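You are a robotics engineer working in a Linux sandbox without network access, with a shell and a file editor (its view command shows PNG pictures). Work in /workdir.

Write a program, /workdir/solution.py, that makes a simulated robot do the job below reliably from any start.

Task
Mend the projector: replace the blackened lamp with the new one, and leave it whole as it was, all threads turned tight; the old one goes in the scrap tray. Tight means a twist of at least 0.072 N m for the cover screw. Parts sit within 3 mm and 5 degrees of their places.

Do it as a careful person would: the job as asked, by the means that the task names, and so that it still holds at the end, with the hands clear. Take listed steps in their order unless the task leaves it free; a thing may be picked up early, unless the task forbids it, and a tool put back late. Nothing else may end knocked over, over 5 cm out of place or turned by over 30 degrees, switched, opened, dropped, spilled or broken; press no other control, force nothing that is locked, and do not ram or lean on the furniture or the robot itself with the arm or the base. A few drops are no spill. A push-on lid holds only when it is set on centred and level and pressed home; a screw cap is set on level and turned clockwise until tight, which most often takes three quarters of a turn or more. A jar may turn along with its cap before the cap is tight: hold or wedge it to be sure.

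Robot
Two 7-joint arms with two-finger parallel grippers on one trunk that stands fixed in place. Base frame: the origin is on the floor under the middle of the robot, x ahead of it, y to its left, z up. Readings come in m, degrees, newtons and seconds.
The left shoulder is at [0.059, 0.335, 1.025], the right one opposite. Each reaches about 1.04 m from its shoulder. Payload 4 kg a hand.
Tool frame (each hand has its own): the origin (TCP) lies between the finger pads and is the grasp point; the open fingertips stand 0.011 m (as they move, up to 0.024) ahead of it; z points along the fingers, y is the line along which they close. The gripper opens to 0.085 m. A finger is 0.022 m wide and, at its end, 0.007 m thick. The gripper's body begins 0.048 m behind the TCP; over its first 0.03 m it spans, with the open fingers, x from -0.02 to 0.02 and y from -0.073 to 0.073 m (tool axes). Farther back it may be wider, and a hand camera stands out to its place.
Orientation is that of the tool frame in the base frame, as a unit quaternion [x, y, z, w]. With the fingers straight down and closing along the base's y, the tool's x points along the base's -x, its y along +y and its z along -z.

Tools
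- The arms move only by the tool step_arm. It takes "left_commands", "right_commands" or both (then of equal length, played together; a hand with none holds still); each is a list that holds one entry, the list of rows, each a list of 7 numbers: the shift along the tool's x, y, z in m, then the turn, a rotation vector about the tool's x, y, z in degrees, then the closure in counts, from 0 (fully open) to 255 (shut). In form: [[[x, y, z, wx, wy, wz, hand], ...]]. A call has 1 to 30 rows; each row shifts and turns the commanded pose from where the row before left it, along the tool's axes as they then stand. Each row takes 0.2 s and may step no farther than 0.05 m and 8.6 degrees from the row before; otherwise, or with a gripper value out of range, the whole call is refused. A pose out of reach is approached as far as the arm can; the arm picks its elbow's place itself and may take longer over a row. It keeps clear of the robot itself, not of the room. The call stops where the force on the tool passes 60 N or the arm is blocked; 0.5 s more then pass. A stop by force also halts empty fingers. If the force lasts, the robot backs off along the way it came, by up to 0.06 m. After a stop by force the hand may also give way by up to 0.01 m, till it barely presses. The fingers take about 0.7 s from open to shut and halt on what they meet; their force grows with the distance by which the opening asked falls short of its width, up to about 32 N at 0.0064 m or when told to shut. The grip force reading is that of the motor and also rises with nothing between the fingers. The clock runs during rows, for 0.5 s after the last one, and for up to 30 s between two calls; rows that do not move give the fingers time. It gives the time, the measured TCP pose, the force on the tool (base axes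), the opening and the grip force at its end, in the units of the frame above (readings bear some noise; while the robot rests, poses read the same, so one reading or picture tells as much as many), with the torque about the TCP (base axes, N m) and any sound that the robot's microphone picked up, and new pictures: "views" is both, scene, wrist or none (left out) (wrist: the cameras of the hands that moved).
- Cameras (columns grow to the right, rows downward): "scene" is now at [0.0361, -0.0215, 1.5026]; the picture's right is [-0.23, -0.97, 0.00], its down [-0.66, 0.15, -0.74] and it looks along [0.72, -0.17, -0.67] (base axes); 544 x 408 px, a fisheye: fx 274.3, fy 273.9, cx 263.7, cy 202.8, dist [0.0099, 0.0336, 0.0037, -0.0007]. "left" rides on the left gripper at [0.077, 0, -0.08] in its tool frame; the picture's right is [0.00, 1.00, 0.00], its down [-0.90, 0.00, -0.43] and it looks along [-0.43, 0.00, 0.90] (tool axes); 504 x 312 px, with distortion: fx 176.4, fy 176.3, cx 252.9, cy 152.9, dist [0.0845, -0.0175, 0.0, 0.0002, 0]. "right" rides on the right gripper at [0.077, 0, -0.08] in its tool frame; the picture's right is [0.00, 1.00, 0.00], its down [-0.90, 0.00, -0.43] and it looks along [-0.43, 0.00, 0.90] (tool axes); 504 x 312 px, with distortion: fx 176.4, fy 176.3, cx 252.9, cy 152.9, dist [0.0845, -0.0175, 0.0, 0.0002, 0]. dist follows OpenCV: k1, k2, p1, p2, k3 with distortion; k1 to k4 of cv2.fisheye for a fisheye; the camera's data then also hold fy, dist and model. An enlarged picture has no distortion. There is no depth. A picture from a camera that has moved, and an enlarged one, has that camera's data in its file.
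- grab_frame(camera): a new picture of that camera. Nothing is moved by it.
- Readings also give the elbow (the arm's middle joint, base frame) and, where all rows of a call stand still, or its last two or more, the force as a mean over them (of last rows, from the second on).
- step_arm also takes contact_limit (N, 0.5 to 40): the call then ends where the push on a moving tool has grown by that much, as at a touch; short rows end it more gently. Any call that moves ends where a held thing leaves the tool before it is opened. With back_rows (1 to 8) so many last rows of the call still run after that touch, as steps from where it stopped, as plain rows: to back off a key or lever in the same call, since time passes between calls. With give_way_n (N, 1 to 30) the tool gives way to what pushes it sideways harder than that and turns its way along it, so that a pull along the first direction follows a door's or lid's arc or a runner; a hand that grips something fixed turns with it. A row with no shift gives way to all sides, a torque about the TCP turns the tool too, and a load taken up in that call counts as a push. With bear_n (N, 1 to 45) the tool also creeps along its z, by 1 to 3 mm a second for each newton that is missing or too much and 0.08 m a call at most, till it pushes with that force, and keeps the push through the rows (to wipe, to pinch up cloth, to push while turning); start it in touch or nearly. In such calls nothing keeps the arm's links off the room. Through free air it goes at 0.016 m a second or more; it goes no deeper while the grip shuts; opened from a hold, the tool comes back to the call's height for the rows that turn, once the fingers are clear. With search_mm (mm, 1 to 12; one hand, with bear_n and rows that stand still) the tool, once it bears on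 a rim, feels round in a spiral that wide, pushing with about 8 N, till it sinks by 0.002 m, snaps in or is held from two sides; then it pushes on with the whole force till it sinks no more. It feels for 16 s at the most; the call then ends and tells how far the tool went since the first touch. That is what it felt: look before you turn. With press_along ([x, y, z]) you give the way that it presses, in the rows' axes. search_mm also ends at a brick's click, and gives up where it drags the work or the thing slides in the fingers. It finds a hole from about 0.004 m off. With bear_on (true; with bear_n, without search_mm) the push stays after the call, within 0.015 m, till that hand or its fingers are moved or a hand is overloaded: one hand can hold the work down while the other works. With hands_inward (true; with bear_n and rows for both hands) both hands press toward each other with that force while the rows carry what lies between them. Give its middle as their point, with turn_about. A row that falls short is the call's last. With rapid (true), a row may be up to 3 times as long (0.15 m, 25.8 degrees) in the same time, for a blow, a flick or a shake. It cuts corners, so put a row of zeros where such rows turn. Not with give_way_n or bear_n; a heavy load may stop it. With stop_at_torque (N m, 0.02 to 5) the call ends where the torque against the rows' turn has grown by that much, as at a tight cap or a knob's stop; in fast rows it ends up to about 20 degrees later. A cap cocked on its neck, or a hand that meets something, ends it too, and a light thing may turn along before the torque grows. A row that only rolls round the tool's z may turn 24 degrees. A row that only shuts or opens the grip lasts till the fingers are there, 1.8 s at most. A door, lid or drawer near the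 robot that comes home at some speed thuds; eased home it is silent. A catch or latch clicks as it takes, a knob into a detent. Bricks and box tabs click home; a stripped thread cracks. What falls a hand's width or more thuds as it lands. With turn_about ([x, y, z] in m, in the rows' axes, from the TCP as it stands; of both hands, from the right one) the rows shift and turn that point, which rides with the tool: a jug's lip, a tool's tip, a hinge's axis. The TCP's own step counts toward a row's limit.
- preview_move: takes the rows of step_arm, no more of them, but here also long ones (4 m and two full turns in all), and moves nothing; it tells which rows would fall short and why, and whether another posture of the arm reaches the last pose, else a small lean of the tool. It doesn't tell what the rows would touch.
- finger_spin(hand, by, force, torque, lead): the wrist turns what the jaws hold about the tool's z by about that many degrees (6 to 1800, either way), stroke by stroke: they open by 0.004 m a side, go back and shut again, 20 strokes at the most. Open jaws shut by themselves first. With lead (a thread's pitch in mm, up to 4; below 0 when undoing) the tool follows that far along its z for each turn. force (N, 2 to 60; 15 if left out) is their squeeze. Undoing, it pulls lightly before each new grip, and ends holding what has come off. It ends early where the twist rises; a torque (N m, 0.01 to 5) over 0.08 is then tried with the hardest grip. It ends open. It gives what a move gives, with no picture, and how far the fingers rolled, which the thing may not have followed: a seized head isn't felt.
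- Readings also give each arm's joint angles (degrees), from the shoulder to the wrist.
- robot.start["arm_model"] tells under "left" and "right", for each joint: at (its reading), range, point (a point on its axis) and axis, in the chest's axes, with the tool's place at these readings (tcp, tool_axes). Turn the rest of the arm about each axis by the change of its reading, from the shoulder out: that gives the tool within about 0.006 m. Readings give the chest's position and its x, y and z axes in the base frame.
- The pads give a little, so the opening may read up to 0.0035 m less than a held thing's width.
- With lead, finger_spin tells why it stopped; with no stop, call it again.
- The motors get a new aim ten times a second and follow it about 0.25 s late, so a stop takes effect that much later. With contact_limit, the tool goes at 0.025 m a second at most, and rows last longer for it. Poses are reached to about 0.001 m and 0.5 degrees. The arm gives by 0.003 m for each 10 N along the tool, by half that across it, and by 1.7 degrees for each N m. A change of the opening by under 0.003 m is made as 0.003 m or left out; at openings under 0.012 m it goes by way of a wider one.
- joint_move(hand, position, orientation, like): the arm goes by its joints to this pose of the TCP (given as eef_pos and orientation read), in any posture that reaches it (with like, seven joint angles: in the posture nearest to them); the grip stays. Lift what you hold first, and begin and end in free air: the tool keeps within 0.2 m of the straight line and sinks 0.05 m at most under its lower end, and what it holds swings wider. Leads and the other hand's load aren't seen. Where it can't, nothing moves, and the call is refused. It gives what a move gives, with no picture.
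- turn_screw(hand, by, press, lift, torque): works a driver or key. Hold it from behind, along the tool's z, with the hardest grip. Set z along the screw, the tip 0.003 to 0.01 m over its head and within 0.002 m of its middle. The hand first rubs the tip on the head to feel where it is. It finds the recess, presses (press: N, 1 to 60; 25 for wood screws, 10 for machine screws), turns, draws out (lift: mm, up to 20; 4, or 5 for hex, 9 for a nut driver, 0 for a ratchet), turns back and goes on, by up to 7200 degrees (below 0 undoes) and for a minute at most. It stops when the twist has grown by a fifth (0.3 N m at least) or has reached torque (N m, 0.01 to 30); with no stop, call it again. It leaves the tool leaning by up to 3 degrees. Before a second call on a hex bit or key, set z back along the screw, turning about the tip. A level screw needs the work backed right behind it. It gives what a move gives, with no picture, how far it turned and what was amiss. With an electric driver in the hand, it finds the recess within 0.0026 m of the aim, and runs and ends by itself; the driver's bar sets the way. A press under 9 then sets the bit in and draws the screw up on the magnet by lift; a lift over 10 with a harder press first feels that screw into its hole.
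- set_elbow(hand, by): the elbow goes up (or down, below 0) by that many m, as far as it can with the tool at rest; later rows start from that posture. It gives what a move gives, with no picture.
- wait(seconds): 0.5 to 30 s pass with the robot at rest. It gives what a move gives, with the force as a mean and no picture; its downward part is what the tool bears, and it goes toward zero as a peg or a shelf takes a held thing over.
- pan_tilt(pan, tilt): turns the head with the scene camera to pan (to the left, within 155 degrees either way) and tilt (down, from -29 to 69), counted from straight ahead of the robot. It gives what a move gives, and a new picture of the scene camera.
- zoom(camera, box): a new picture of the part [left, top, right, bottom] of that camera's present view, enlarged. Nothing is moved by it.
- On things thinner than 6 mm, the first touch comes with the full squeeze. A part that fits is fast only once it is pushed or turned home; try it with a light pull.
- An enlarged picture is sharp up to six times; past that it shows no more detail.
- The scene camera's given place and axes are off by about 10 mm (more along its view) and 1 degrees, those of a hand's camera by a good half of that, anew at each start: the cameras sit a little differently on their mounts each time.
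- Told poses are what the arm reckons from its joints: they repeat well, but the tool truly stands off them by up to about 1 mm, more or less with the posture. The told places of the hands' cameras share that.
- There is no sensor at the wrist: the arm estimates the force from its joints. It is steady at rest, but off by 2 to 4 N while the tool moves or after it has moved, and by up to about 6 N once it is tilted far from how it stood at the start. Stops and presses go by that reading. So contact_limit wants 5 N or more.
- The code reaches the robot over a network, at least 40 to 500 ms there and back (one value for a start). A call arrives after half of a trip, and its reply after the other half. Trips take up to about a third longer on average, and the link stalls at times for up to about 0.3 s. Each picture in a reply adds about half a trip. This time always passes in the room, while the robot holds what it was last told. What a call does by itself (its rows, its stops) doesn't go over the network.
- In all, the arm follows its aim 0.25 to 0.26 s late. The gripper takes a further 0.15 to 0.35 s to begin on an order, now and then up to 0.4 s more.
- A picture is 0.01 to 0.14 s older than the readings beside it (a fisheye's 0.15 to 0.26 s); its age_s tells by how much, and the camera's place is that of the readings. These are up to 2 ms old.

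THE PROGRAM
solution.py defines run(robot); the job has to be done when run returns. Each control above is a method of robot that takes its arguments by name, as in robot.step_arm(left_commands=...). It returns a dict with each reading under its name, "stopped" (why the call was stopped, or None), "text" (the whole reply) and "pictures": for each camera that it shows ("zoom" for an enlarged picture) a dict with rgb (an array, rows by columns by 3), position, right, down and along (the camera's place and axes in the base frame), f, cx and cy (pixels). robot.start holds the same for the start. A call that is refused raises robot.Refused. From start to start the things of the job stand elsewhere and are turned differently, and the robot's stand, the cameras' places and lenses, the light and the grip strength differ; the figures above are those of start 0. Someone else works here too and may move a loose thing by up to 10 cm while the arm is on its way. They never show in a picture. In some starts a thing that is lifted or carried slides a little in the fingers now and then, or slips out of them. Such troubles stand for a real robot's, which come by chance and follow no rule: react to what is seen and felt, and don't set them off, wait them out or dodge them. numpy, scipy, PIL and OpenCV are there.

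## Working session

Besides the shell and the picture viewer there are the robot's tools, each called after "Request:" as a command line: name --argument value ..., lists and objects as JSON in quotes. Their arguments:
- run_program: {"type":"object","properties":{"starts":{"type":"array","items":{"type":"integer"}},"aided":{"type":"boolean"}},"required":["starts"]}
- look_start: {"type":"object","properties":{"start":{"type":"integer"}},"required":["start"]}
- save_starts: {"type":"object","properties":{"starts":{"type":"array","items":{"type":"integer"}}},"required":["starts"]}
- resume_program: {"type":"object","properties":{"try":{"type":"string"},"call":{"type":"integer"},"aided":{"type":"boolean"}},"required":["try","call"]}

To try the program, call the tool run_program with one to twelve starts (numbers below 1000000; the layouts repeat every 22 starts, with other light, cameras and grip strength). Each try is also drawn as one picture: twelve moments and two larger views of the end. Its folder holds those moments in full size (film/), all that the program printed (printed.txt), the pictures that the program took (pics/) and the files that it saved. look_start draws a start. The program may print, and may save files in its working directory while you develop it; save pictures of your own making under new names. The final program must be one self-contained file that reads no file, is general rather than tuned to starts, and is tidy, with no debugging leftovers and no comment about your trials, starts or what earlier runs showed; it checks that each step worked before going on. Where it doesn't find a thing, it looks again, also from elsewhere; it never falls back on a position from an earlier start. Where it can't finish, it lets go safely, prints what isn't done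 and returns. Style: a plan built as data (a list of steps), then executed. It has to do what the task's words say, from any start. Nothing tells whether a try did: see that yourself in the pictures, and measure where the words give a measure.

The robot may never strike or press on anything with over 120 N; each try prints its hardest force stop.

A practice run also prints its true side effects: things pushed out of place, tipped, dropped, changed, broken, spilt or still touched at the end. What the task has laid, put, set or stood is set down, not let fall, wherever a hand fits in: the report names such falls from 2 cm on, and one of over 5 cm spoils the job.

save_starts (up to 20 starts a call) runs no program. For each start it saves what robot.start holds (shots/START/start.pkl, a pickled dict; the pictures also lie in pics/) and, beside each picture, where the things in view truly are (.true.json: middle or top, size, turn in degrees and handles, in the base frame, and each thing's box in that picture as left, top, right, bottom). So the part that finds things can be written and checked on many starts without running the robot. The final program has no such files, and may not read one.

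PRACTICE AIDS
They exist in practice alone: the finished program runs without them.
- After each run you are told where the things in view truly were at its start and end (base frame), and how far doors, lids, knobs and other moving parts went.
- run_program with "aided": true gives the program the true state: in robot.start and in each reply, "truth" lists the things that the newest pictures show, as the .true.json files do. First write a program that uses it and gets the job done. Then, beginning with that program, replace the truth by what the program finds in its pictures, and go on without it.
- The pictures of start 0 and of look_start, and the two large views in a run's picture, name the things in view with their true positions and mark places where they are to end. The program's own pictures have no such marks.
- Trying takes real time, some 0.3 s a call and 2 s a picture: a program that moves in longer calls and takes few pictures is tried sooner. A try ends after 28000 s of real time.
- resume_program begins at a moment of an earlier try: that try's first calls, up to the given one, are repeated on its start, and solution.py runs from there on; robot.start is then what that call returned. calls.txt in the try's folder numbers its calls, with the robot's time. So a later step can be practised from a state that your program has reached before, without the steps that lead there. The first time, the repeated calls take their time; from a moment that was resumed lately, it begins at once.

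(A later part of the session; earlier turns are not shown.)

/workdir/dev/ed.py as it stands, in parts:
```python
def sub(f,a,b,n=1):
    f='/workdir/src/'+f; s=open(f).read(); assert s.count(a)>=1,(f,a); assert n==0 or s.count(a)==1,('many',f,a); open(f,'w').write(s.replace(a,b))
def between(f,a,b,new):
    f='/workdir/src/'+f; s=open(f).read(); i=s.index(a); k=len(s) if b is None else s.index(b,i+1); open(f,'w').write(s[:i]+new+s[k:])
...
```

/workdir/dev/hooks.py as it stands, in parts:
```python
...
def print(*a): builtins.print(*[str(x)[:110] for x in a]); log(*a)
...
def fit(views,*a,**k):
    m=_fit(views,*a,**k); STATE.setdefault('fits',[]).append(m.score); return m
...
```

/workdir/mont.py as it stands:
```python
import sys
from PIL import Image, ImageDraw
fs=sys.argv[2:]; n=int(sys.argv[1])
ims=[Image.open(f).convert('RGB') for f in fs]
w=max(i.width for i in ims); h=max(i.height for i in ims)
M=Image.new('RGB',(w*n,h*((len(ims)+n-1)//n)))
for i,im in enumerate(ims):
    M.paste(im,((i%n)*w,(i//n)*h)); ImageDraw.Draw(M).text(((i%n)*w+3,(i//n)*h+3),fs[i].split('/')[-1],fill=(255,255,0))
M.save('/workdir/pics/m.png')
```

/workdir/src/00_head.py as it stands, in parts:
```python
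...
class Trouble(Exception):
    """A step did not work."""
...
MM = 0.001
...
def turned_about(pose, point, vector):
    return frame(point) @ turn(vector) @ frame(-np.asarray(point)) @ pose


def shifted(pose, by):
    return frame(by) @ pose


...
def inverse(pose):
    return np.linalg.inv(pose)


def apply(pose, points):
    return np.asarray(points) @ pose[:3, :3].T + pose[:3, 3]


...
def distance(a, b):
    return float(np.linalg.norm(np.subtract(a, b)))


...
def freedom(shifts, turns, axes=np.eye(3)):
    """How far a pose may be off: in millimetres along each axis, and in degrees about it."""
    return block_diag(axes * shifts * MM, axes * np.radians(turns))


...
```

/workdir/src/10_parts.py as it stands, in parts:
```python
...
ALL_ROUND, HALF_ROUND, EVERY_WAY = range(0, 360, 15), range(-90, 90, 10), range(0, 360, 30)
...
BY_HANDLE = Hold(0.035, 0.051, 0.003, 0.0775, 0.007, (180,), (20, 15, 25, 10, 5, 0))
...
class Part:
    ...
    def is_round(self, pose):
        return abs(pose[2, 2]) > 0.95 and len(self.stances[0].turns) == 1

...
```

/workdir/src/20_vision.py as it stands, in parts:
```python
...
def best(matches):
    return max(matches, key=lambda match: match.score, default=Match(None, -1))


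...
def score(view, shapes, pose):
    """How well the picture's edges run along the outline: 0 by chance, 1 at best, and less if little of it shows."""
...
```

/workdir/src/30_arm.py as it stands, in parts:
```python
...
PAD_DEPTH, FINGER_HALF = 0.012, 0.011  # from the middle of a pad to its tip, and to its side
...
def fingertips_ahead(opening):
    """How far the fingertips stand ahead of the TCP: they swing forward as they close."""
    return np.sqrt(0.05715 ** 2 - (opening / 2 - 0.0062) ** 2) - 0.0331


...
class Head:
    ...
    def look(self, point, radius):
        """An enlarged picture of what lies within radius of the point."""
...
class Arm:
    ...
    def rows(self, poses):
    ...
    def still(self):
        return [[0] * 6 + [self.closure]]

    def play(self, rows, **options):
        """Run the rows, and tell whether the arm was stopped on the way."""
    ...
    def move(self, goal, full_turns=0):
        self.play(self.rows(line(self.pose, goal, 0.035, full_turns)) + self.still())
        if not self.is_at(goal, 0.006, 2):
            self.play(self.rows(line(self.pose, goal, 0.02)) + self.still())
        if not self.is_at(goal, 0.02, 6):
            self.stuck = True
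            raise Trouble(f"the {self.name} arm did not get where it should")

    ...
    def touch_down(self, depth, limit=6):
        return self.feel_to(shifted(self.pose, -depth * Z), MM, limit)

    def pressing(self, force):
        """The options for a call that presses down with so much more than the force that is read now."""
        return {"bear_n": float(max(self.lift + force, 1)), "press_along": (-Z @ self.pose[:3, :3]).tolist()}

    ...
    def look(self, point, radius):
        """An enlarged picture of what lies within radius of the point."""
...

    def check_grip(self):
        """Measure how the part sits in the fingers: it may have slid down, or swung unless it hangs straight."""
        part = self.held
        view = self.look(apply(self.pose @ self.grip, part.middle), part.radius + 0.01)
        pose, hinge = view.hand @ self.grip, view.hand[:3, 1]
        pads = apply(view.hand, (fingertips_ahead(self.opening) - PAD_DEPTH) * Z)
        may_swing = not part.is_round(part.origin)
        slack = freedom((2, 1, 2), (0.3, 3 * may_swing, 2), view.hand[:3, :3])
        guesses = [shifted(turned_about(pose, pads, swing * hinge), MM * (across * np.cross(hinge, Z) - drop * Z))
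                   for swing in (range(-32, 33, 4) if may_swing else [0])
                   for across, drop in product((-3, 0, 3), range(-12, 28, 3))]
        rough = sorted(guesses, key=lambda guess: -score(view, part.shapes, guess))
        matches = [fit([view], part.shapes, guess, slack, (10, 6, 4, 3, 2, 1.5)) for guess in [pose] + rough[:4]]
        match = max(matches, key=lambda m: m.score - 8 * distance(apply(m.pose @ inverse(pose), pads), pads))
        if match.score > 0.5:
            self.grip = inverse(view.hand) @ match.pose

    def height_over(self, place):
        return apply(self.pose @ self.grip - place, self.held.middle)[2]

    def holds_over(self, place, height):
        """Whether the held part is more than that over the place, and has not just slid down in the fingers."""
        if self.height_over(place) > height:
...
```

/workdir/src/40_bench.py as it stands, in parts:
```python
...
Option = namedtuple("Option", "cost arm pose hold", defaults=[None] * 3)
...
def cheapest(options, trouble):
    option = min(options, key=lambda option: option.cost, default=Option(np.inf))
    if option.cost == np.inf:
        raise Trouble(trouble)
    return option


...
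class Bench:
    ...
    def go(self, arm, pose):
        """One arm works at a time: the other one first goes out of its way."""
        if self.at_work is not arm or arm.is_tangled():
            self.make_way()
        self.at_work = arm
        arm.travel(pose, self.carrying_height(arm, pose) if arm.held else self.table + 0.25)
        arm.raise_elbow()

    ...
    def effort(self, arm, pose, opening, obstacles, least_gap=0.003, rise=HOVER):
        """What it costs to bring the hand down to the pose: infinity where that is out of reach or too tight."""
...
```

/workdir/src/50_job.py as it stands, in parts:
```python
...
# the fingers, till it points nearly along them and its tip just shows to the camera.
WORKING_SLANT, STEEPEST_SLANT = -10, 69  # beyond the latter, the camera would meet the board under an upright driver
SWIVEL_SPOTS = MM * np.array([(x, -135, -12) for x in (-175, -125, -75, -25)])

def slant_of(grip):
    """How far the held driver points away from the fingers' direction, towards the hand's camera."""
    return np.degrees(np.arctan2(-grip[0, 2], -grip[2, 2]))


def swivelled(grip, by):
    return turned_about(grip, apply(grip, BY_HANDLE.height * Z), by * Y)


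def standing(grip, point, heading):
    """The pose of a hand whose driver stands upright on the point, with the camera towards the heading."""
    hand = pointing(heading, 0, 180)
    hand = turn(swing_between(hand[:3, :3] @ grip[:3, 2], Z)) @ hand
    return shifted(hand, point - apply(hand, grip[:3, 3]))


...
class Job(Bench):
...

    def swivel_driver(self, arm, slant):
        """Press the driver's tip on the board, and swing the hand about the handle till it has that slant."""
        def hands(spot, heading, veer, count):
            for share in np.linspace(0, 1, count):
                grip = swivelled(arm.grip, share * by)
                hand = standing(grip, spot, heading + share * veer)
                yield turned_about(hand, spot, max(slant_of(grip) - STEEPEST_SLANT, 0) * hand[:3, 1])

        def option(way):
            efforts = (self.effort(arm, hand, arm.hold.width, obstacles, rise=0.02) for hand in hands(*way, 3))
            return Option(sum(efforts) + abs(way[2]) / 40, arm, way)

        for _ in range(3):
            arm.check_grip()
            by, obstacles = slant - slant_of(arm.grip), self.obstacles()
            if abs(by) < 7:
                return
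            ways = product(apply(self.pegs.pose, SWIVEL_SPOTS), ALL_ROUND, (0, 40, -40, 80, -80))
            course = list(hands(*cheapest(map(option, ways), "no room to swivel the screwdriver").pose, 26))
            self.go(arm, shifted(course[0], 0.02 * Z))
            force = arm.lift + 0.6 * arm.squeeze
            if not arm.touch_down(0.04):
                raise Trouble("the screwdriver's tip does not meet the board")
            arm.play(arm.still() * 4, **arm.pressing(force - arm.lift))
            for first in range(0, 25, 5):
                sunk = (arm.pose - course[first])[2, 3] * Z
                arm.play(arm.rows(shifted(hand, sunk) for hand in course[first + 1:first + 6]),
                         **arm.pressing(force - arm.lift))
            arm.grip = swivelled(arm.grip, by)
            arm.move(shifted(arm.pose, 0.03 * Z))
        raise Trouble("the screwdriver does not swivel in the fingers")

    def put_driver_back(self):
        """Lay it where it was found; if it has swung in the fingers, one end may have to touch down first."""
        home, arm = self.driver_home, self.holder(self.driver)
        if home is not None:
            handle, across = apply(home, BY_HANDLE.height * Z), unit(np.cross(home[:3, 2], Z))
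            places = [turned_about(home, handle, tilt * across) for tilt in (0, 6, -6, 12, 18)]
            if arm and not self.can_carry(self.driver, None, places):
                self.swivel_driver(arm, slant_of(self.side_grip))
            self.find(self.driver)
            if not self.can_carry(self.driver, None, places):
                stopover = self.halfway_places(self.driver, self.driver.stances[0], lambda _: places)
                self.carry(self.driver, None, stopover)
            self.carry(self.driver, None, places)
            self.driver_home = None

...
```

```bash
cd /workdir; grep -h "grip screwdriver\|DRIVEN\|slots\|tip \[\|swivelled" runs/068_start20/log.txt | cut -c1-170 | head -50
```

```text
  434 c214   grip screwdriver v042 sc 0.87 moved [ 0.8 -1.8 -1.3] turn [ 0.1 -0.1 -1.2] w 0.036 new err [-0.8  0.1  0.6] yaw 84.9/-94.0 tilt 83.3/1
  461 c227   grip screwdriver v043 sc 0.84 moved [-3.4  0.2 -3.7] turn [-0.1 -3.2  0.1] w 0.034 new err [0.1 1.2 0.3] yaw 89.7/-102.0 tilt 2.8/83
  461 c227   swivelled right slant -13.2 tip [-0.0159 -0.0015  0.0861] handle [ 0.0018 -0.0001  0.0107] w 0.034 g 21.8
  469 c232   slots 0 v045 score 0.77 bearing 9.6 off [-0.2  0.4] true [10.0] [(-80.0, 0, 0.887, [1.0, 0.1])]
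  474 c236   grip screwdriver v046 sc 0.81 moved [0.2 0.  0.1] turn [-0.1  0.3  0.2] w 0.034 new err [-2.2  0.3  0.3] yaw 179.9/-7.0 tilt 0.4/80
  478 c238       tip [-0.3  0.9  2.9] heading -1
  480 c239       tip [ 0.2 -0.4  4.4] heading -0
  481 c240       tip [ 0.1 -0.3  4.2] heading -0
  482 c241       tip [-0.4 -0.4  3.9] heading -1
  485 c242       tip [-0.5 -0.1  1.6] heading -1
  503 c243       tip [-2.9  1.2 -1.2] heading 1
  508 c244       tip [-2.1 -1.8 -1.7] heading 55
  510 c245       tip [-2.4 -1.7 -1.5] heading 50
  512 c246       tip [-4.9  1.1  2.1] heading 50
  517 c252   slots 0 v048 score 0.78 bearing 49.0 off [-0.1  0.4] true [48.0] [(-42.0, 0, 0.888, [0.8, 0.6])]
  517 c252   DRIVEN 0 39 bit 6
  517 c253   grip screwdriver v049 sc 0.84 moved [ 0.8 -0.  -0.3] turn [ 0.   0.5 -0. ] w 0.0337 new err [-2.3 -0.9  0.8] yaw -134.7/42.0 tilt 2.2/83
  517 c253   swivelled right slant -12.3 tip [-0.015  -0.0015  0.086 ] handle [ 0.0015 -0.0002  0.0103] w 0.0337 g 22.3
  525 c258   slots 1 v051 score 0.80 bearing 10.4 off [ 0.2 -0.7] true [10.0] [(-80.0, 0, 0.887, [1.5, 0.5])]
  528 c260   grip screwdriver v052 sc 0.76 moved [-0.   0.2 -0.4] turn [-0.  -0.2 -0.3] w 0.0337 new err [-1.6  0.6  0.1] yaw -173.4/-3.0 tilt 0.5/81
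  532 c262       tip [ 0.3 -0.2  4.4] heading 6
  534 c263       tip [0.5 0.1 3.7] heading 6
  535 c264       tip [0.5 0.1 3.8] heading 6
  536 c265       tip [-1.5  0.1  4. ] heading 6
  539 c266       tip [-2.   0.6  0.1] heading 6
  556 c267       tip [-1.2  1.2 -1.2] heading 9
  562 c268       tip [-0.7 -0.7 -1. ] heading 63
  563 c269       tip [-1.1 -0.6 -1.2] heading 58
  566 c270       tip [-1.2  1.2  6.4] heading 58
  571 c276   slots 1 v054 score 0.81 bearing 54.8 off [ 0.2 -0.6] true [55.0] [(-35.0, 0, 0.888, [1.4, 0.4])]
  571 c276   DRIVEN 1 44 bit 6
  571 c277   grip screwdriver v055 sc 0.81 moved [-1.5 -0.1 -0.4] turn [ 0. -1.  0.] w 0.0337 new err [-2.  -1.2  0. ] yaw -134.5/39.0 tilt 3.4/84
  599 c289   grip screwdriver v056 sc 0.41 moved [0. 0. 0.] turn [-0.  0. -0.] w 0.0337 new err [  0.7 -32.9 -18.3] yaw 90.2/90.0 tilt 3.9/155
  599 c289   swivelled right slant 68.3 tip [ 0.0737 -0.0014  0.0386] handle [ 0.0017 -0.0002  0.0099] w 0.0337 g 22.2
  599 c290   grip screwdriver v057 sc 0.43 moved [0. 0. 0.] turn [-0.  0. -0.] w 0.0337 new err [  0.7 -32.9 -18.3] yaw 90.2/90.0 tilt 3.9/155
  609 c295   grip screwdriver v058 sc 0.49 moved [0. 0. 0.] turn [-0.  0. -0.] w 0.0337 new err [ -3.2 -24.   29. ] yaw 83.7/-98.0 tilt 83.2/78
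  615 c298   grip screwdriver v059 sc 0.52 moved [0. 0. 0.] turn [-0.  0. -0.] w 0.0337 new err [ -2.5 -24.   29.8] yaw 83.9/-97.0 tilt 83.4/78
  620 c301   grip screwdriver v060 sc 0.51 moved [0. 0. 0.] turn [-0.  0. -0.] w 0.0337 new err [ -2.9 -24.3  29.5] yaw 84.0/-97.0 tilt 83.4/78
  626 c305   grip screwdriver v061 sc 0.51 moved [  8.9   0.9 -27.6] turn [-0.1 18.4  0.6] w 0.0337 new err [ -3.3 -24.9  43.4] yaw 82.7/-97.0 tilt 102.2/77
  632 c308   grip screwdriver v062 sc 0.43 moved [0. 0. 0.] turn [ 0. -0.  0.] w 0.0337 new err [ -4.8 -37.3  33.1] yaw 83.9/86.0 tilt 83.5/96
  638 c311   grip screwdriver v063 sc 0.59 moved [-13.2  -5.   34.2] turn [ -0.9 -28.2  -4.6] w 0.0337 new err [ -1.6 -32.   20.7] yaw 88.7/85.0 tilt 55.4/96
  644 c315   grip screwdriver v064 sc 0.40 moved [0. 0. 0.] turn [-0. -0.  0.] w 0.0337 new err [ -3.8 -24.7  28.9] yaw 84.0/-98.0 tilt 71.4/80
  649 c318   grip screwdriver v065 sc 0.46 moved [0. 0. 0.] turn [-0. -0.  0.] w 0.0337 new err [ -4.1 -24.9  28.8] yaw 83.5/-98.0 tilt 71.4/80
  655 c321   grip screwdriver v066 sc 0.36 moved [0. 0. 0.] turn [-0. -0.  0.] w 0.0337 new err [ -4.  -25.6  28.3] yaw 83.5/-98.0 tilt 71.4/80
  662 c325   grip screwdriver v067 sc 0.45 moved [0. 0. 0.] turn [-0. -0.  0.] w 0.0337 new err [ -3.5 -25.   28.4] yaw 83.8/-97.0 tilt 71.3/80
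  667 c328   grip screwdriver v068 sc 0.46 moved [0. 0. 0.] turn [-0. -0.  0.] w 0.0337 new err [ -4.6 -24.8  28.9] yaw 83.8/-97.0 tilt 71.4/80
  672 c331   grip screwdriver v069 sc 0.35 moved [0. 0. 0.] turn [-0. -0.  0.] w 0.0337 new err [ -4.1 -24.5  29.2] yaw 83.8/-98.0 tilt 71.8/80
  678 c335   grip screwdriver v070 sc 0.44 moved [0. 0. 0.] turn [-0. -0.  0.] w 0.0337 new err [ -4.2 -24.6  28.1] yaw 83.8/-98.0 tilt 71.8/80
  684 c338   grip screwdriver v071 sc 0.50 moved [0. 0. 0.] turn [-0. -0.  0.] w 0.0337 new err [ -3.3 -24.7  28.8] yaw 83.8/-98.0 tilt 71.4/80
  690 c341   grip screwdriver v072 sc 0.35 moved [0. 0. 0.] turn [-0. -0.  0.] w 0.0337 new err [ -3.7 -25.3  28.5] yaw 83.8/-98.0 tilt 71.3/80
```

```bash
cd /workdir; cat src/20_vision.py
```

```text
# ---------------------------------------------------------------------------------------------------- vision

Match = namedtuple("Match", "pose score")
FAINT_EDGE = 0.012  # a slope of brightness, per pixel, that grain alone can give
UNSEEN = -9999 - 9999j  # the pixel of a point that another thing hides


def foreign(rgb, reach):
    """For each pixel, from 0 to 1: how much its hue differs from the usual one within so many pixels."""
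    hue = np.log(0.05 + cv2.GaussianBlur(rgb, (0, 0), 1))
    hue -= hue.mean(axis=2, keepdims=True)
    usual = cv2.medianBlur(np.uint8(np.clip(128.5 + 200 * hue, 0, 255)), 2 * reach + 1)
    return np.tanh(np.linalg.norm(hue - (np.float32(usual) - 128) / 200, axis=2) / 0.1)


class View:
    """An undistorted picture, with the poses of its camera and of the hand or head that took it."""

    def __init__(self, picture, hand, mount):
        self.hand, self.camera = hand, hand @ mount
        self.eye, self.axes = self.camera[:3, 3], self.camera[:3, :3]
        self.f, self.centre = picture["f"], complex(picture["cx"], picture["cy"])
        self.rgb = picture["rgb"].astype(np.float32) / max(picture["rgb"].mean(), 1)
        self.slopes, self.in_the_way = {}, []
        self.heeded = np.ones(self.rgb.shape[:2], np.float32)

    def project(self, points):
        """Pixels as complex numbers: column + 1j * row."""
        local = (np.asarray(points) - self.eye) @ self.axes
        return self.f * (local[..., 0] + 1j * local[..., 1]) / np.maximum(local[..., 2], MM) + self.centre

    def ray(self, pixel):
        offset = (pixel - self.centre) / self.f
        return unit(self.axes @ [offset.real, offset.imag, 1])

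    def shows(self, pixels, margin=0):
        rows, columns = self.rgb.shape[:2]
        return ((pixels.real >= margin) & (pixels.real <= columns - 1 - margin)
                & (pixels.imag >= margin) & (pixels.imag <= rows - 1 - margin))

    def scale(self, point):
        """Pixels per metre at that point."""
        return self.f / max((point - self.eye) @ self.axes[:, 2], MM)

    def overlook(self, shapes, pose, margin):
        """Take no notice of what lies on the shapes, or within the margin round them."""
        for shape in shapes:
            pixels = self.project(apply(pose, shape.points))
            if abs(pixels).max() < 5000:
                hull = cv2.convexHull(np.int32([pixels.real, pixels.imag]).T.copy())
                cv2.fillConvexPoly(self.heeded, hull, 0)
                cv2.polylines(self.heeded, [hull], True, 0, 1 + min(int(2 * margin * self.scale(pose[:3, 3])), 99))

    def slope(self, tint, blur):
        """The way and steepness in which a tint falls off; for tint None, any change, with its angle doubled."""
        if (tint, blur) not in self.slopes:
            image = foreign(self.rgb, 75) if tint is FOREIGN else self.rgb @ np.float32(tint) if tint else self.rgb
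            image = cv2.GaussianBlur(image, (0, 0), blur)
            fall = -(cv2.Sobel(image, -1, 1, 0) + 1j * cv2.Sobel(image, -1, 0, 1)) / 8
            if tint is None:
                square = (fall ** 2).mean(axis=2)
                fall = square / np.sqrt(np.abs(square) + 1e-12)
            self.slopes[tint, blur] = (fall * self.heeded).astype(np.complex64)
        return self.slopes[tint, blur]

    def edges(self, tint, blur):
        """The slope, with all clear edges made equally steep."""
        if (tint, -blur) not in self.slopes:
            fall = self.slope(tint, blur)
            self.slopes[tint, -blur] = fall / np.hypot(np.abs(fall), np.float32(FAINT_EDGE / blur))
        return self.slopes[tint, -blur]


def told_axes(picture):
    return Rotation.from_matrix(np.stack([picture["right"], picture["down"], picture["along"]], axis=1)).as_matrix()


def best(matches):
    return max(matches, key=lambda match: match.score, default=Match(None, -1))


def ranked(matches):
    return sorted(matches, key=lambda match: -match.score)


def pick_up_pixels(image, pixels):
    return map_coordinates(image, [pixels.imag, pixels.real], order=1)


def outline(view, shapes, pose, spacing):
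    """For each tint: points along the outline of its shapes, with their pixels and outward normals."""
    tints, points, normals = [], [], []
    for shape in shapes:
        if shape.tint is HIDES:
            continue
        corners = view.project(apply(pose, shape.points))
        hull = cv2.convexHull(np.float32([corners.real, corners.imag]).T.copy(), returnPoints=False)[:, 0]
        loop = np.array([0, 1]) if len(corners) == 2 else np.append(hull, hull[0])
        run = np.append(0, np.cumsum(np.abs(np.diff(corners[loop]))))
        area = abs(np.sum(corners[loop[:-1]].conj() * corners[loop[1:]]).imag) / 2
        if len(corners) > 2 and not shape.solid and area < 1.7 * run[-1]:
            continue  # a patch too thin to be made out
        count = int(np.clip(run[-1] / spacing, 3, 80))
        at = np.interp((np.arange(count) + 0.5) * run[-1] / count, run, np.arange(len(loop)))
        side = np.minimum(at.astype(int), len(loop) - 2)
        a, b, share = loop[side], loop[side + 1], (at - side)[:, None]
        tints += [shape.tint] * count
        points.append(apply(pose, shape.points[a] * (1 - share) + shape.points[b] * share))
        normals.append(-1j * np.exp(1j * np.angle(corners[b] - corners[a])))
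    if not tints:
        return []
    points, normals = np.vstack(points), np.concatenate(normals)
    facing = in_sight(view.eye, points, [(shapes, pose)])
    pixels = np.where(in_sight(view.eye, points, view.in_the_way), view.project(points), UNSEEN)
    groups = {tint: facing & [tint == other for other in tints] for tint in dict.fromkeys(tints)}
    return [(tint, points[group], pixels[group], normals[group]) for tint, group in groups.items() if group.any()]


def agreement(slope, normals, tint):
    return (slope * np.conj(normals if tint else normals ** 2)).real


def score(view, shapes, pose):
    """How well the picture's edges run along the outline: 0 by chance, 1 at best, and less if little of it shows."""
    votes, shown, total = 0, 0, 0
    for tint, _, pixels, normals in outline(view, shapes, pose, 3):
        seen = view.shows(pixels, 2)
        votes += agreement(pick_up_pixels(view.edges(tint, 1.2), pixels[seen]), normals[seen], tint).sum()
        shown, total = shown + seen.sum(), total + len(pixels)
    return float(votes / max(shown, 0.4 * total, 25))


def slide(view, shapes, pose, reach, blur, normal=Z):
    """The best match that is found by shifting the pose up to reach, in a plane with that normal."""
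    middle = apply(pose, middle_of(shapes))
    span = int(reach * view.scale(middle)) + 2
    rows, columns = view.rgb.shape[:2]
    votes, count = np.zeros((2 * span + 1, 2 * span + 1), np.float32), 0
    for tint, _, pixels, normals in outline(view, shapes, pose, 2.5 * blur):
        edges = view.edges(tint, blur)
        count += len(pixels)
        for pixel, weight in zip(np.round(pixels), np.conj(normals if tint else normals ** 2).astype(np.complex64)):
            top, left = int(pixel.imag) - span, int(pixel.real) - span
            r0, r1 = max(top, 0), min(top + 2 * span + 1, rows)
            c0, c1 = max(left, 0), min(left + 2 * span + 1, columns)
            if r0 < r1 and c0 < c1:
                votes[r0 - top:r1 - top, c0 - left:c1 - left] += (edges[r0:r1, c0:c1] * weight).real
    row, column = np.unravel_index(votes.argmax(), votes.shape)
    ray = view.ray(view.project(middle) + complex(column - span, row - span))
    moved = view.eye + ray * ((middle - view.eye) @ normal) / (ray @ normal)
    return Match(shifted(pose, moved - middle), float(votes.max()) / max(count, 15))


def fit(views, shapes, pose, slack, reaches=(6, 4, 3, 2, 1.5), pivot=None):
    """Draw the outline onto the nearest edges, looking for them less far in each round."""
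    moved = np.zeros(6)
    for reach in reaches:
        about = apply(pose, middle_of(shapes)) if pivot is None else pivot
        steps = np.arange(-reach - 0.5, reach + 0.6, 0.5)
        levers, gaps = [np.zeros((0, 6))], [np.zeros(0)]
        for view in views:
            for tint, points, pixels, normals in outline(view, shapes, pose, 4):
                line = pixels[:, None] + steps * normals[:, None]
                steep = agreement(pick_up_pixels(view.slope(tint, 1.2), line), normals[:, None], tint)
                peak = steep[:, 1:-1].argmax(axis=1) + 1
                before, best, after = (steep[np.arange(len(peak)), peak + k] for k in (-1, 0, 1))
                gap = steps[peak] + 0.25 * (before - after) / np.minimum(before - 2 * best + after, -1e-9)
                good = (best > FAINT_EDGE) & (best >= np.maximum(before, after)) & view.shows(pixels, reach + 2)
                offset = (pixels - view.centre) / view.f
                push = np.stack([normals.real, normals.imag, -(offset * np.conj(normals)).real], axis=1) @ view.axes.T
                push *= (view.f / np.maximum((points - view.eye) @ view.axes[:, 2], MM))[:, None]
                levers.append(np.hstack([push, np.cross(points - about, push)])[good] @ slack)
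                gaps.append(gap[good])
        levers, gaps, step = np.vstack(levers), np.concatenate(gaps), np.zeros(6)
        for _ in range(5):
            weights = 1 / (1 + (3 * (gaps - levers @ step) / reach) ** 2)
            step = np.linalg.solve((levers.T * weights) @ levers + np.eye(6), (levers.T * weights) @ gaps - moved)
        moved += step
        shift, spin = np.split(slack @ step, 2)
        pose = shifted(turned_about(pose, about, np.degrees(spin)), shift)
    return Match(pose, float(np.mean([score(view, shapes, pose) for view in views])))


def locate(view, shapes, guesses, reach, slack):
    """The best match within reach of one of the guesses, the likeliest first; slack gives a pose's freedom."""
    blur = float(np.clip(round(1.5 * MM * view.scale(guesses[0][:3, 3])), 1, 3))
    rough = ranked(slide(view, shapes, guess, reach, blur) for guess in guesses)
    return best(fit([view], shapes, pose, slack(pose)) for pose in [guesses[0]] + [match.pose for match in rough[:3]])


def spots_round(centre, radius, spacing):
    ticks = spacing * np.arange(-int(radius / spacing), int(radius / spacing) + 1)
    return centre + np.dstack([*np.meshgrid(ticks, ticks), np.zeros((len(ticks),) * 2)])


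def sightings(views, part, shapes, centre, radius):
    """Rough matches for a part that rests within radius of a spot, best first.  The last view is the widest."""
    size, found = radius_of(shapes), []
    spacing = max(0.5 * size, 0.07)
    for spot in spots_round(centre, radius + spacing / 2, spacing).reshape(-1, 3):
        poses = part.poses_at(spot)
        middle = apply(poses[0], part.middle)
        margins = [(size + spacing / 2) * view.scale(middle) for view in views[:-1]] + [0]
        view = next((v for v, margin in zip(views, margins) if v.shows(v.project(middle), margin)), None)
        if not view or distance(spot, centre) > radius + spacing / 2:
            continue
        if part.share_in_sight(poses[0], view.eye, view.in_the_way) > 0.3:
            blur = float(np.clip(round(0.06 * size * view.scale(middle)), 1, 3))
            hidden, view.in_the_way = view.in_the_way, []
            matches = ranked(slide(view, shapes, pose, 0.6 * spacing, blur) for pose in poses)
            found += [(match, view) for match in matches[:2]]
            view.in_the_way = hidden
    found.sort(key=lambda pair: -pair[0].score)
    fitted = [fit([view], shapes, match.pose, part.slack(match.pose), (8, 6, 4, 3, 2)) for match, view in found[:16]]
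    distinct = []
    for match in ranked(fitted):
        if all(distance(match.pose[:3, 3], other.pose[:3, 3]) > 0.03 for other in distinct):
            distinct.append(match)
    return distinct


def specks(view, size):
    """The pixels where something so many pixels wide stands out from its surroundings, each with how much it does."""
    image = np.uint8(np.clip(50 * np.log(0.02 + view.rgb) + 160, 0, 255))
    odd = np.tanh(cv2.absdiff(cv2.medianBlur(image, 3), cv2.medianBlur(image, 4 * size + 1)).max(axis=2) / 10)
    merit = cv2.GaussianBlur(odd, (0, 0), size / 4) - 1.5 * cv2.GaussianBlur(odd, (0, 0), size)
    peaks = (merit == cv2.dilate(merit, np.ones((2 * size, 2 * size)))) & (merit * view.heeded > 0.1)
    pixels = np.argwhere(peaks) @ [1j, 1]
    return list(zip(merit[peaks] * view.shows(pixels, size), pixels))


def bare_room(view, spots, sample):
    """For a grid of spots: how many cells it is to the rim of the plain surface that most of the sample lies on."""
    pixels, image = view.project(spots), np.log(0.02 + cv2.GaussianBlur(view.rgb, (0, 0), 1))
    colours = np.dstack([pick_up_pixels(image[..., channel], pixels) for channel in range(3)])
    edges = pick_up_pixels(np.abs(view.slope(None, 1)), pixels)

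    def alike(some, colour, tolerance=0.12):
        return (np.ptp(some - colour, axis=-1) < tolerance) & (abs(some[..., 1] - colour[1]) < 0.35)

    sample = sample & alike(colours, max(colours[sample][::10], key=lambda one: alike(colours[sample], one).sum()))
    usual = np.median(colours[sample], axis=0)
    grain = np.percentile(np.ptp(colours[sample] - usual, axis=-1), 30)
    bare = view.shows(pixels, 3) & alike(colours, usual, 0.015 + 4.3 * grain)
    bare &= edges < 0.02 + 3 * np.median(edges[sample])
    patches = cv2.connectedComponents(cv2.erode(np.uint8(bare), np.ones((3, 3))), connectivity=4)[1]
    return 1 + cv2.distanceTransform(np.uint8((patches > 0) & np.isin(patches, patches[sample])), cv2.DIST_L2, 5)
```

```bash
cd /workdir; python3 mont.py 2 runs/068_start20/v046_grip.jpg runs/068_start20/v052_grip.jpg runs/068_start20/v043_grip.jpg runs/068_start20/v018*.jpg; python3 -c "
from PIL import Image; print(Image.open('/workdir/pics/m.png').size)"
```

```text
(1008, 626)
```

View /workdir/pics/m.png

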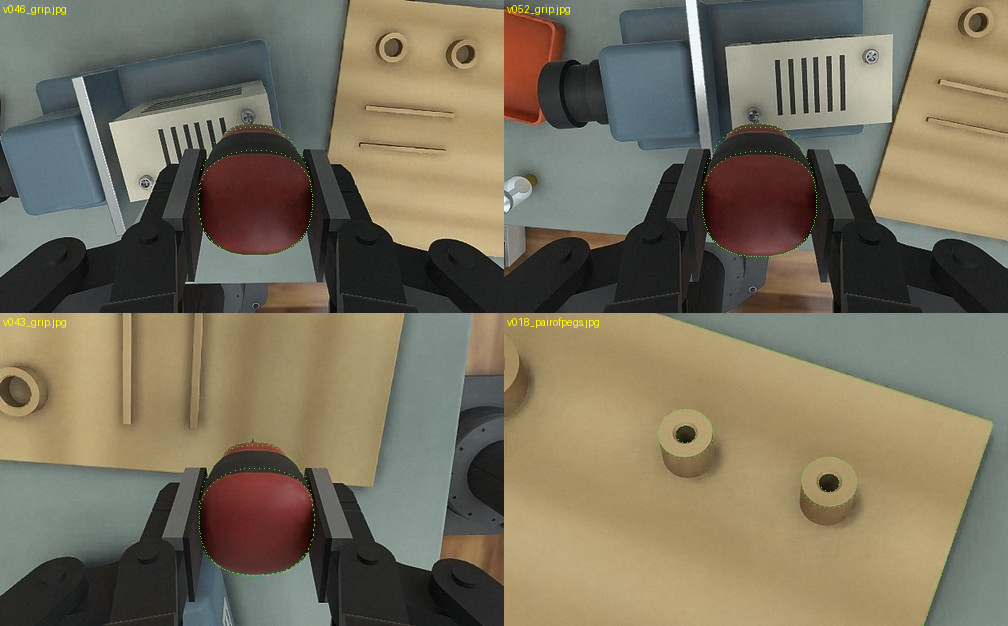

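```bash
cd /workdir; awk '$2=="c236",$2=="c252"' runs/068_start20/log.txt | cut -c1-250; awk '$2=="c260",$2=="c270"' runs/068_start20/log.txt | cut -c1-250; cat /tmp/r1.py | head -60; cat /tmp/r4.py
```

```text
  474 c236   grip screwdriver v046 sc 0.81 moved [0.2 0.  0.1] turn [-0.1  0.3  0.2] w 0.034 new err [-2.2  0.3  0.3] yaw 179.9/-7.0 tilt 0.4/80
  478 c238       tip [-0.3  0.9  2.9] heading -1
  480 c239       tip [ 0.2 -0.4  4.4] heading -0
  481 c240       tip [ 0.1 -0.3  4.2] heading -0
  482 c241       tip [-0.4 -0.4  3.9] heading -1
  485 c242     right 13 {'contact_limit': 5} [0.711, -0.1541, 0.9757] F [-0.4, 0.3, -2.3] T 0.05 w 0.034 g 22.3 j [13, 46, -11, 52, 14, 71, -24] stopped in row 10 (right hand): the force on the tool changed by as mu 
  485 c242       tip [-0.5 -0.1  1.6] heading -1
  503 c243     right 3 {'search_mm': 3, 'bear_n': 8.4} [0.7091, -0.1513, 0.9729] F [-1.4, -1.0, 4.6] T 0.09 w 0.0337 g 21.8 j [14, 46, -10, 52, 14, 72, -23]  the right tool went since the first touch: [-0.0028, 0.0026, -0.0029]
  503 c243       tip [-2.9  1.2 -1.2] heading 1
  508 c244     right 23 {'bear_n': 8.4} [0.7091, -0.1576, 0.9723] F [-3.3, -3.2, 8.6] T 0.02 w 0.0337 g 22.6 j [1, 48, -27, 52, 15, 72, 33]  
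  508 c244       tip [-2.1 -1.8 -1.7] heading 55
  510 c245     right 3 {} [0.7085, -0.1568, 0.9725] F [-2.6, -2.2, 7.8] T -0.03 w 0.0337 g 22.3 j [2, 47, -25, 53, 15, 70, 28]  
  510 c245       tip [-2.4 -1.7 -1.5] heading 50
  512 c246     right 7 {'contact_limit': 30} [0.7073, -0.1546, 0.9762] F [-2.3, 1.4, -3.4] T -0.04 w 0.0337 g 22.1 j [2, 48, -25, 52, 14, 72, 28]  
  512 c246       tip [-4.9  1.1  2.1] heading 50
  513 c247   plan projector cost 0.8 right [ 0.6906 -0.1806  0.9138] tilt 157 posture [  0.851 117.762 164.071 136.925 143.816]
  517 c251   examine right projector v047 score 0.99 [ 0.6939 -0.1213  0.8068] d 0.29 err [-0.8 -0.8 -0.4] yaw -79.7/-80.0 tilt 0.0/0
  517 c252   slots 0 v048 score 0.78 bearing 49.0 off [-0.1  0.4] true [48.0] [(-42.0, 0, 0.888, [0.8, 0.6])]
  528 c260   grip screwdriver v052 sc 0.76 moved [-0.   0.2 -0.4] turn [-0.  -0.2 -0.3] w 0.0337 new err [-1.6  0.6  0.1] yaw -173.4/-3.0 tilt 0.5/81
  532 c262       tip [ 0.3 -0.2  4.4] heading 6
  534 c263       tip [0.5 0.1 3.7] heading 6
  535 c264       tip [0.5 0.1 3.8] heading 6
  536 c265       tip [-1.5  0.1  4. ] heading 6
  539 c266     right 13 {'contact_limit': 5} [0.6674, -0.0884, 0.9735] F [-3.0, -0.7, -1.5] T 0.05 w 0.0337 g 21.7 j [19, 43, -11, 58, 13, 69, -23] stopped in row 8 (right hand): the force on the tool changed by as muc 
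  539 c266       tip [-2.   0.6  0.1] heading 6
  556 c267     right 3 {'search_mm': 3, 'bear_n': 5.7} [0.6672, -0.0885, 0.9722] F [-4.5, -2.0, 0.8] T 0.08 w 0.0337 g 21.7 j [18, 42, -11, 60, 13, 67, -20]  the right tool went since the first touch: [-0.0002, -0.0003, -0.0014]
  556 c267       tip [-1.2  1.2 -1.2] heading 9
  562 c268     right 23 {'bear_n': 5.7} [0.67, -0.093, 0.9724] F [-4.9, -1.9, 6.6] T -0.03 w 0.0337 g 22.6 j [6, 47, -28, 55, 14, 71, 36]  
  562 c268       tip [-0.7 -0.7 -1. ] heading 63
  563 c269     right 3 {} [0.6693, -0.0922, 0.9722] F [-3.5, 1.0, 4.3] T -0.07 w 0.0337 g 22.0 j [7, 46, -27, 56, 14, 70, 31]  
  563 c269       tip [-1.1 -0.6 -1.2] heading 58
  566 c270     right 7 {'contact_limit': 30} [0.6693, -0.0908, 0.9798] F [-2.6, 0.6, -3.0] T -0.02 w 0.0337 g 21.8 j [7, 46, -27, 55, 13, 71, 31]  
exec(open('/workdir/dev/tour.py').read())
import time
LAY=pickle.load(open('/workdir/dev/lay.pkl','rb'))
def mkjob(t):
    job=Job(Fake); c=t['lamp cover']; yaw=t['projector']['yaw']
    P=frame([*c['centre'][:2],.8072])@turn(yaw*Z)
    if distance(apply(P,(-.0595,0,.0028)),t['projector']['centre'])>.02: P=P@turn(180*Z)
    job.note(job.projector,P)
    b=t['projector board']; job.note(job.pegs,frame([*b['centre'][:2],.76])@turn(b['yaw']*Z)@frame([.0722,.085,0]))
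    tr=t['scrap tray']; job.note(job.tray,frame([*tr['centre'][:2],.74])@turn(tr['yaw']*Z))
    d=t['stubby screwdriver']; way=bearing(np.subtract(d['handles'][0],d['centre']))
    job.note(job.driver,job.driver.places([[*d['centre'][:2],.7485]],job.driver.stances[0],[way])[0])
    l=t['lamp']; job.note(job.new_lamp,job.new_lamp.places([[*l['centre'][:2],l['foot_top_z'][0]-.004]],job.new_lamp.stances[0 if l['tilt']<20 else 1],[l['yaw']])[0])
    return job
if __name__=='__main__':
  for n,t in sorted(LAY.items()):
    try: job=mkjob(t)
    except KeyError as e: print(n,'missing',e); continue
    ds=[np.linalg.norm(job.way_from_screws(a)) for a in job.arms]; arm=job.nearer_arm()
    gs=[job.choose_grasp(job.driver,job.driver.pose,None,[job.driver.pose],[a]) for a in job.arms]
    out=[]
    for g in gs:
        if g.cost==np.inf: out.append('-'); continue
        a=g.arm; grip=job.driver.grip_in(g.pose,job.driver.pose); by=-10-slant_of(grip); obs=job.obstacles(job.driver)
        def hands(spot,h,v): return [standing(swivelled(grip,s*by),spot,h+s*v) for s in (0,.5,1)]
        c=min((sum(job.effort(a,h,.035,obs,rise=.02) for h in hands(*w))+abs(w[2])/40,i%5,w[1]) for i,w in enumerate(product(apply(job.pegs.pose,SWIVEL_SPOTS),ALL_ROUND,(0,40,-40,80,-80))))
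        out.append('take %.1f slant %.0f swivel %.1f'%(g.cost,slant_of(grip),c[0]))
    print(n,'L %.3f R %.3f'%tuple(ds),arm.name,'| L:',out[0],'| R:',out[1],'| screws y',[round(job.hole_of(s)[1],2) for s in job.screws])
__name__='x'; exec(open('/tmp/r1.py').read())
for n,t in sorted(LAY.items()):
    job=mkjob(t); job.new_lamp.pose=None; out=''; t0=time.time()
    def sp(by):
        global out
        pl=[frame(by @ job.projector.pose[:3, :3])]; c=job.choose_grasp(job.cover,job.cover.pose,job.projector,pl)
        out+='slide %s %.1f %s '%(by[:2].round(2),c.cost,c.arm and c.arm.name); job.slid+=by; job.note(job.projector,shifted(job.projector.pose,by))
    job.slide_projector=sp; job.bring_projector_near(); t1=time.time()-t0
    a=job.driving_arm(); g=job.choose_grasp(job.driver,job.driver.pose,None,[job.driver.pose],[a])
    a.grip=job.driver.grip_in(g.pose,job.driver.pose); a.hold=g.hold; a.held=job.driver; job.driver.pose=None; a.check_grip=lambda:0
    def go(arm,p):
        global out
        out+='tilt %.0f cam z %.3f '%(angle_between(p[:3,2],-Z),apply(p,HAND[2].box)[:,2].min()-.02-.748); raise SystemExit
    job.go=go
    try: job.swivel_driver(a,-10)
    except SystemExit: pass
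    except Trouble as e: out+=str(e)
    job.slide_projector_back()
    print(n,a.name,'take %.1f slant %.0f'%(g.cost,slant_of(a.grip)),out,'%.1fs'%t1)
```

```bash
cd /workdir; cp -r src src_old_068; cat > /tmp/e1.py <<'EOF'
import sys; sys.path.insert(0,'/workdir/dev')
from ed import *
sub(J,'''WORKING_SLANT, STEEPEST_SLANT = -10, 69  # beyond the latter, the camera would meet the board under an upright driver
''','''WORKING_SLANT = -5
SWIVEL_LEAN = 12  # leaning so, the driver swivels under the downward push alone, and its tip does not skid
STEEPEST_TILT = 73  # of the hand meanwhile: beyond that, its camera would meet the board
''')
sub(J,'''def swivelled(grip, by):
    return turned_about(grip, apply(grip, BY_HANDLE.height * Z), by * Y)
''','''def swivelled(grip, by):
    return turned_about(grip, (fingertips_ahead(BY_HANDLE.width) - PAD_DEPTH) * Z, by * Y)
''')
between(J,'    def swivel_driver(self','    def put_driver_back(self','''    def swivel_driver(self, arm, slant):
        """Press the driver's tip on the board, and swing the hand about the handle till it has that slant."""
        def hands(spot, heading, veer, count):
            for share in np.linspace(0, 1, count):
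                grip = swivelled(arm.grip, share * by)
                hand = standing(grip, spot, heading + share * veer)
                lean = min(-np.sign(by) * SWIVEL_LEAN, STEEPEST_TILT - slant_of(grip))
                yield turned_about(hand, spot, -lean * hand[:3, 1])

        def option(way):
            efforts = (self.effort(arm, hand, arm.hold.width, obstacles, rise=0.02) for hand in hands(*way, 3))
            return Option(sum(efforts) + abs(way[2]) / 40, arm, way)

        for _ in range(4):
            arm.check_grip()
            by, obstacles = slant - slant_of(arm.grip), self.obstacles()
            if abs(by) < 5:
                return
            ways, stages = product(apply(self.pegs.pose, SWIVEL_SPOTS), ALL_ROUND, (0, 40, -40, 80, -80)), abs(by) // 15
            way = cheapest(map(option, ways), "no room to swivel the screwdriver").pose
            course = list(hands(*way, 5 * int(stages) + 6))
            self.go(arm, shifted(course[0], 0.02 * Z))
            force = arm.lift + 0.7 * arm.squeeze
            if not arm.touch_down(0.04):
                raise Trouble("the screwdriver's tip does not meet the board")
            arm.play(arm.still() * 4, **arm.pressing(force - arm.lift))
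            for first in range(0, len(course) - 1, 5):
                sunk = (arm.pose - course[first])[2, 3] * Z
                arm.play(arm.rows(shifted(hand, sunk) for hand in course[first + 1:first + 6]),
                         **arm.pressing(force - arm.lift))
            arm.grip = swivelled(arm.grip, by)
            arm.move(shifted(arm.pose, 0.03 * Z))
        raise Trouble("the screwdriver does not swivel in the fingers")

''')
between(A,'    def check_grip(self','    def height_over(self','''    def check_grip(self):
        """Measure how the part sits in the fingers: it may have slid down, or swung unless it hangs straight."""
        def search(swings):
            guesses = [shifted(turned_about(pose, pads, swing * hinge), MM * (across * np.cross(hinge, Z) - drop * Z))
                       for swing, across, drop in product(swings, (-3, 0, 3), range(-12, 28, 3))]
            rough = sorted(guesses, key=lambda guess: -score(view, part.shapes, guess))
            matches = [fit([view], part.shapes, guess, slack, (10, 6, 4, 3, 2, 1.5)) for guess in [pose] + rough[:4]]
            return max(matches, key=lambda m: m.score - 8 * distance(apply(m.pose @ inverse(pose), pads), pads))

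        part = self.held
        view = self.look(apply(self.pose @ self.grip, part.middle), part.radius + 0.01)
        pose, hinge = view.hand @ self.grip, view.hand[:3, 1]
        pads = apply(view.hand, (fingertips_ahead(self.opening) - PAD_DEPTH) * Z)
        may_swing = not part.is_round(part.origin)
        slack = freedom((2, 1, 2), (0.3, 3 * may_swing, 2), view.hand[:3, :3])
        match = search(range(-32, 33, 4) if may_swing else [0])
        if may_swing and match.score < 0.7:
            match = best([match, search([*range(-92, -35, 4), *range(36, 93, 4)])])
        if match.score > 0.5:
            self.grip = inverse(view.hand) @ match.pose

''')
EOF
python3 /tmp/e1.py; cat dev/ed.py; cat resume.sh build.sh smoke.sh lg.sh; ls dev
```

```text
def sub(f,a,b,n=1):
    f='/workdir/src/'+f; s=open(f).read(); assert s.count(a)>=1,(f,a); assert n==0 or s.count(a)==1,('many',f,a); open(f,'w').write(s.replace(a,b))
def between(f,a,b,new):
    f='/workdir/src/'+f; s=open(f).read(); i=s.index(a); k=len(s) if b is None else s.index(b,i+1); open(f,'w').write(s[:i]+new+s[k:])
H,P,V,A,B,J,L='00_head.py 10_parts.py 20_vision.py 30_arm.py 40_bench.py 50_job.py 60_plan.py'.split()
#!/bin/bash
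# resume.sh SNAPFILE 'extra python' : dev build that restores the snapshot
cd /workdir; b=$(python3 -c "import zlib,base64,sys;print(base64.b64encode(zlib.compress(open('$1','rb').read())).decode())")
n=$(basename $1 | sed -E 's/snap_0?([0-9]+)_.*/\1/'); case $n in snap*) n=99;; esac
./build.sh dev "RESUME='$b'\nKEEP=lambda i:i>=$n\n$2"
#!/bin/bash
# ./build.sh final | ./build.sh dev ['extra python']
cd /workdir; cat src/*.py > solution.py
if [ "$1" = dev ]; then cat dev/hooks.py >> solution.py; echo -e "$2" >> solution.py; fi
python3 -m py_compile solution.py && wc -l solution.py
#!/bin/bash
mkdir -p /tmp/smoke; cd /tmp/smoke; rm -f *; python3 -m pyflakes /workdir/solution.py 2>/dev/null | grep -i undefined; python3 - <<'PY'
import runpy,pickle
class R:
    start=pickle.load(open('/workdir/shots/0/start.pkl','rb'))
    class Refused(Exception): pass
    def __getattr__(s,n):
        def f(**k): raise SystemExit('smoke ok: first call '+n)
        return f
runpy.run_path('/workdir/solution.py')['run'](R())
PY
#!/bin/bash
# lg.sh RUN START FROMPATTERN [grep -v pattern] [head]
sed -n "/$3/,\$p" /workdir/runs/$1_start$2/log.txt | grep -Ev "${4:-sightings}" | sed -E 's/ stopped in row ([0-9]+) \((left|right) hand\): the force on the tool.*/ TOUCH \1/; s/  +/ /g' | cut -c1-${W:-190} | head -${5:-60}
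ana.py
b1.py
b2.py
b3.py
b4.py
b5.py
b6.py
b7.py
b8.py
b9.py
ba.py
base.py
c1.py
c10.py
c11.py
c12.py
c13.py
c14.py
c2.py
c3.py
c4.py
c5.py
c6.py
c7.py
c8.py
c9.py
ca.py
cal0.npy
cal028.pkl
cb.py
cc.py
cd.py
e1.py
e10.py
e11.py
e12.py
e13.py
e14.py
e15.py
e16.py
e17.py
e18.py
e19.py
e2.py
e20.py
e21.py
e3.py
e4.py
e5.py
e6.py
e7.py
e8.py
e9.py
ed.py
fing.npz
fing.py
g1.py
g2.py
h1.py
h2.py
h3.py
hd.py
hd2.py
hd3.py
hooks.py
kin.py
lay.pkl
mod.py
off.py
p1.py
p2.py
p2lib.py
p3.py
s1.py
slips.py
t1.py
t2.py
t3.py
t4.py
t5.py
td.py
tour.py
w1.py
w2.py
x1.py
x10.py
x11.py
x12.py
x13.py
x2.py
x3.py
x4.py
x5.py
x6.py
x7.py
x8.py
x9.py
y1.py
y2.py
y3.py
z1.py
z2.py
z3.py
z4.py
z5.py
z6.py
z8.py
```

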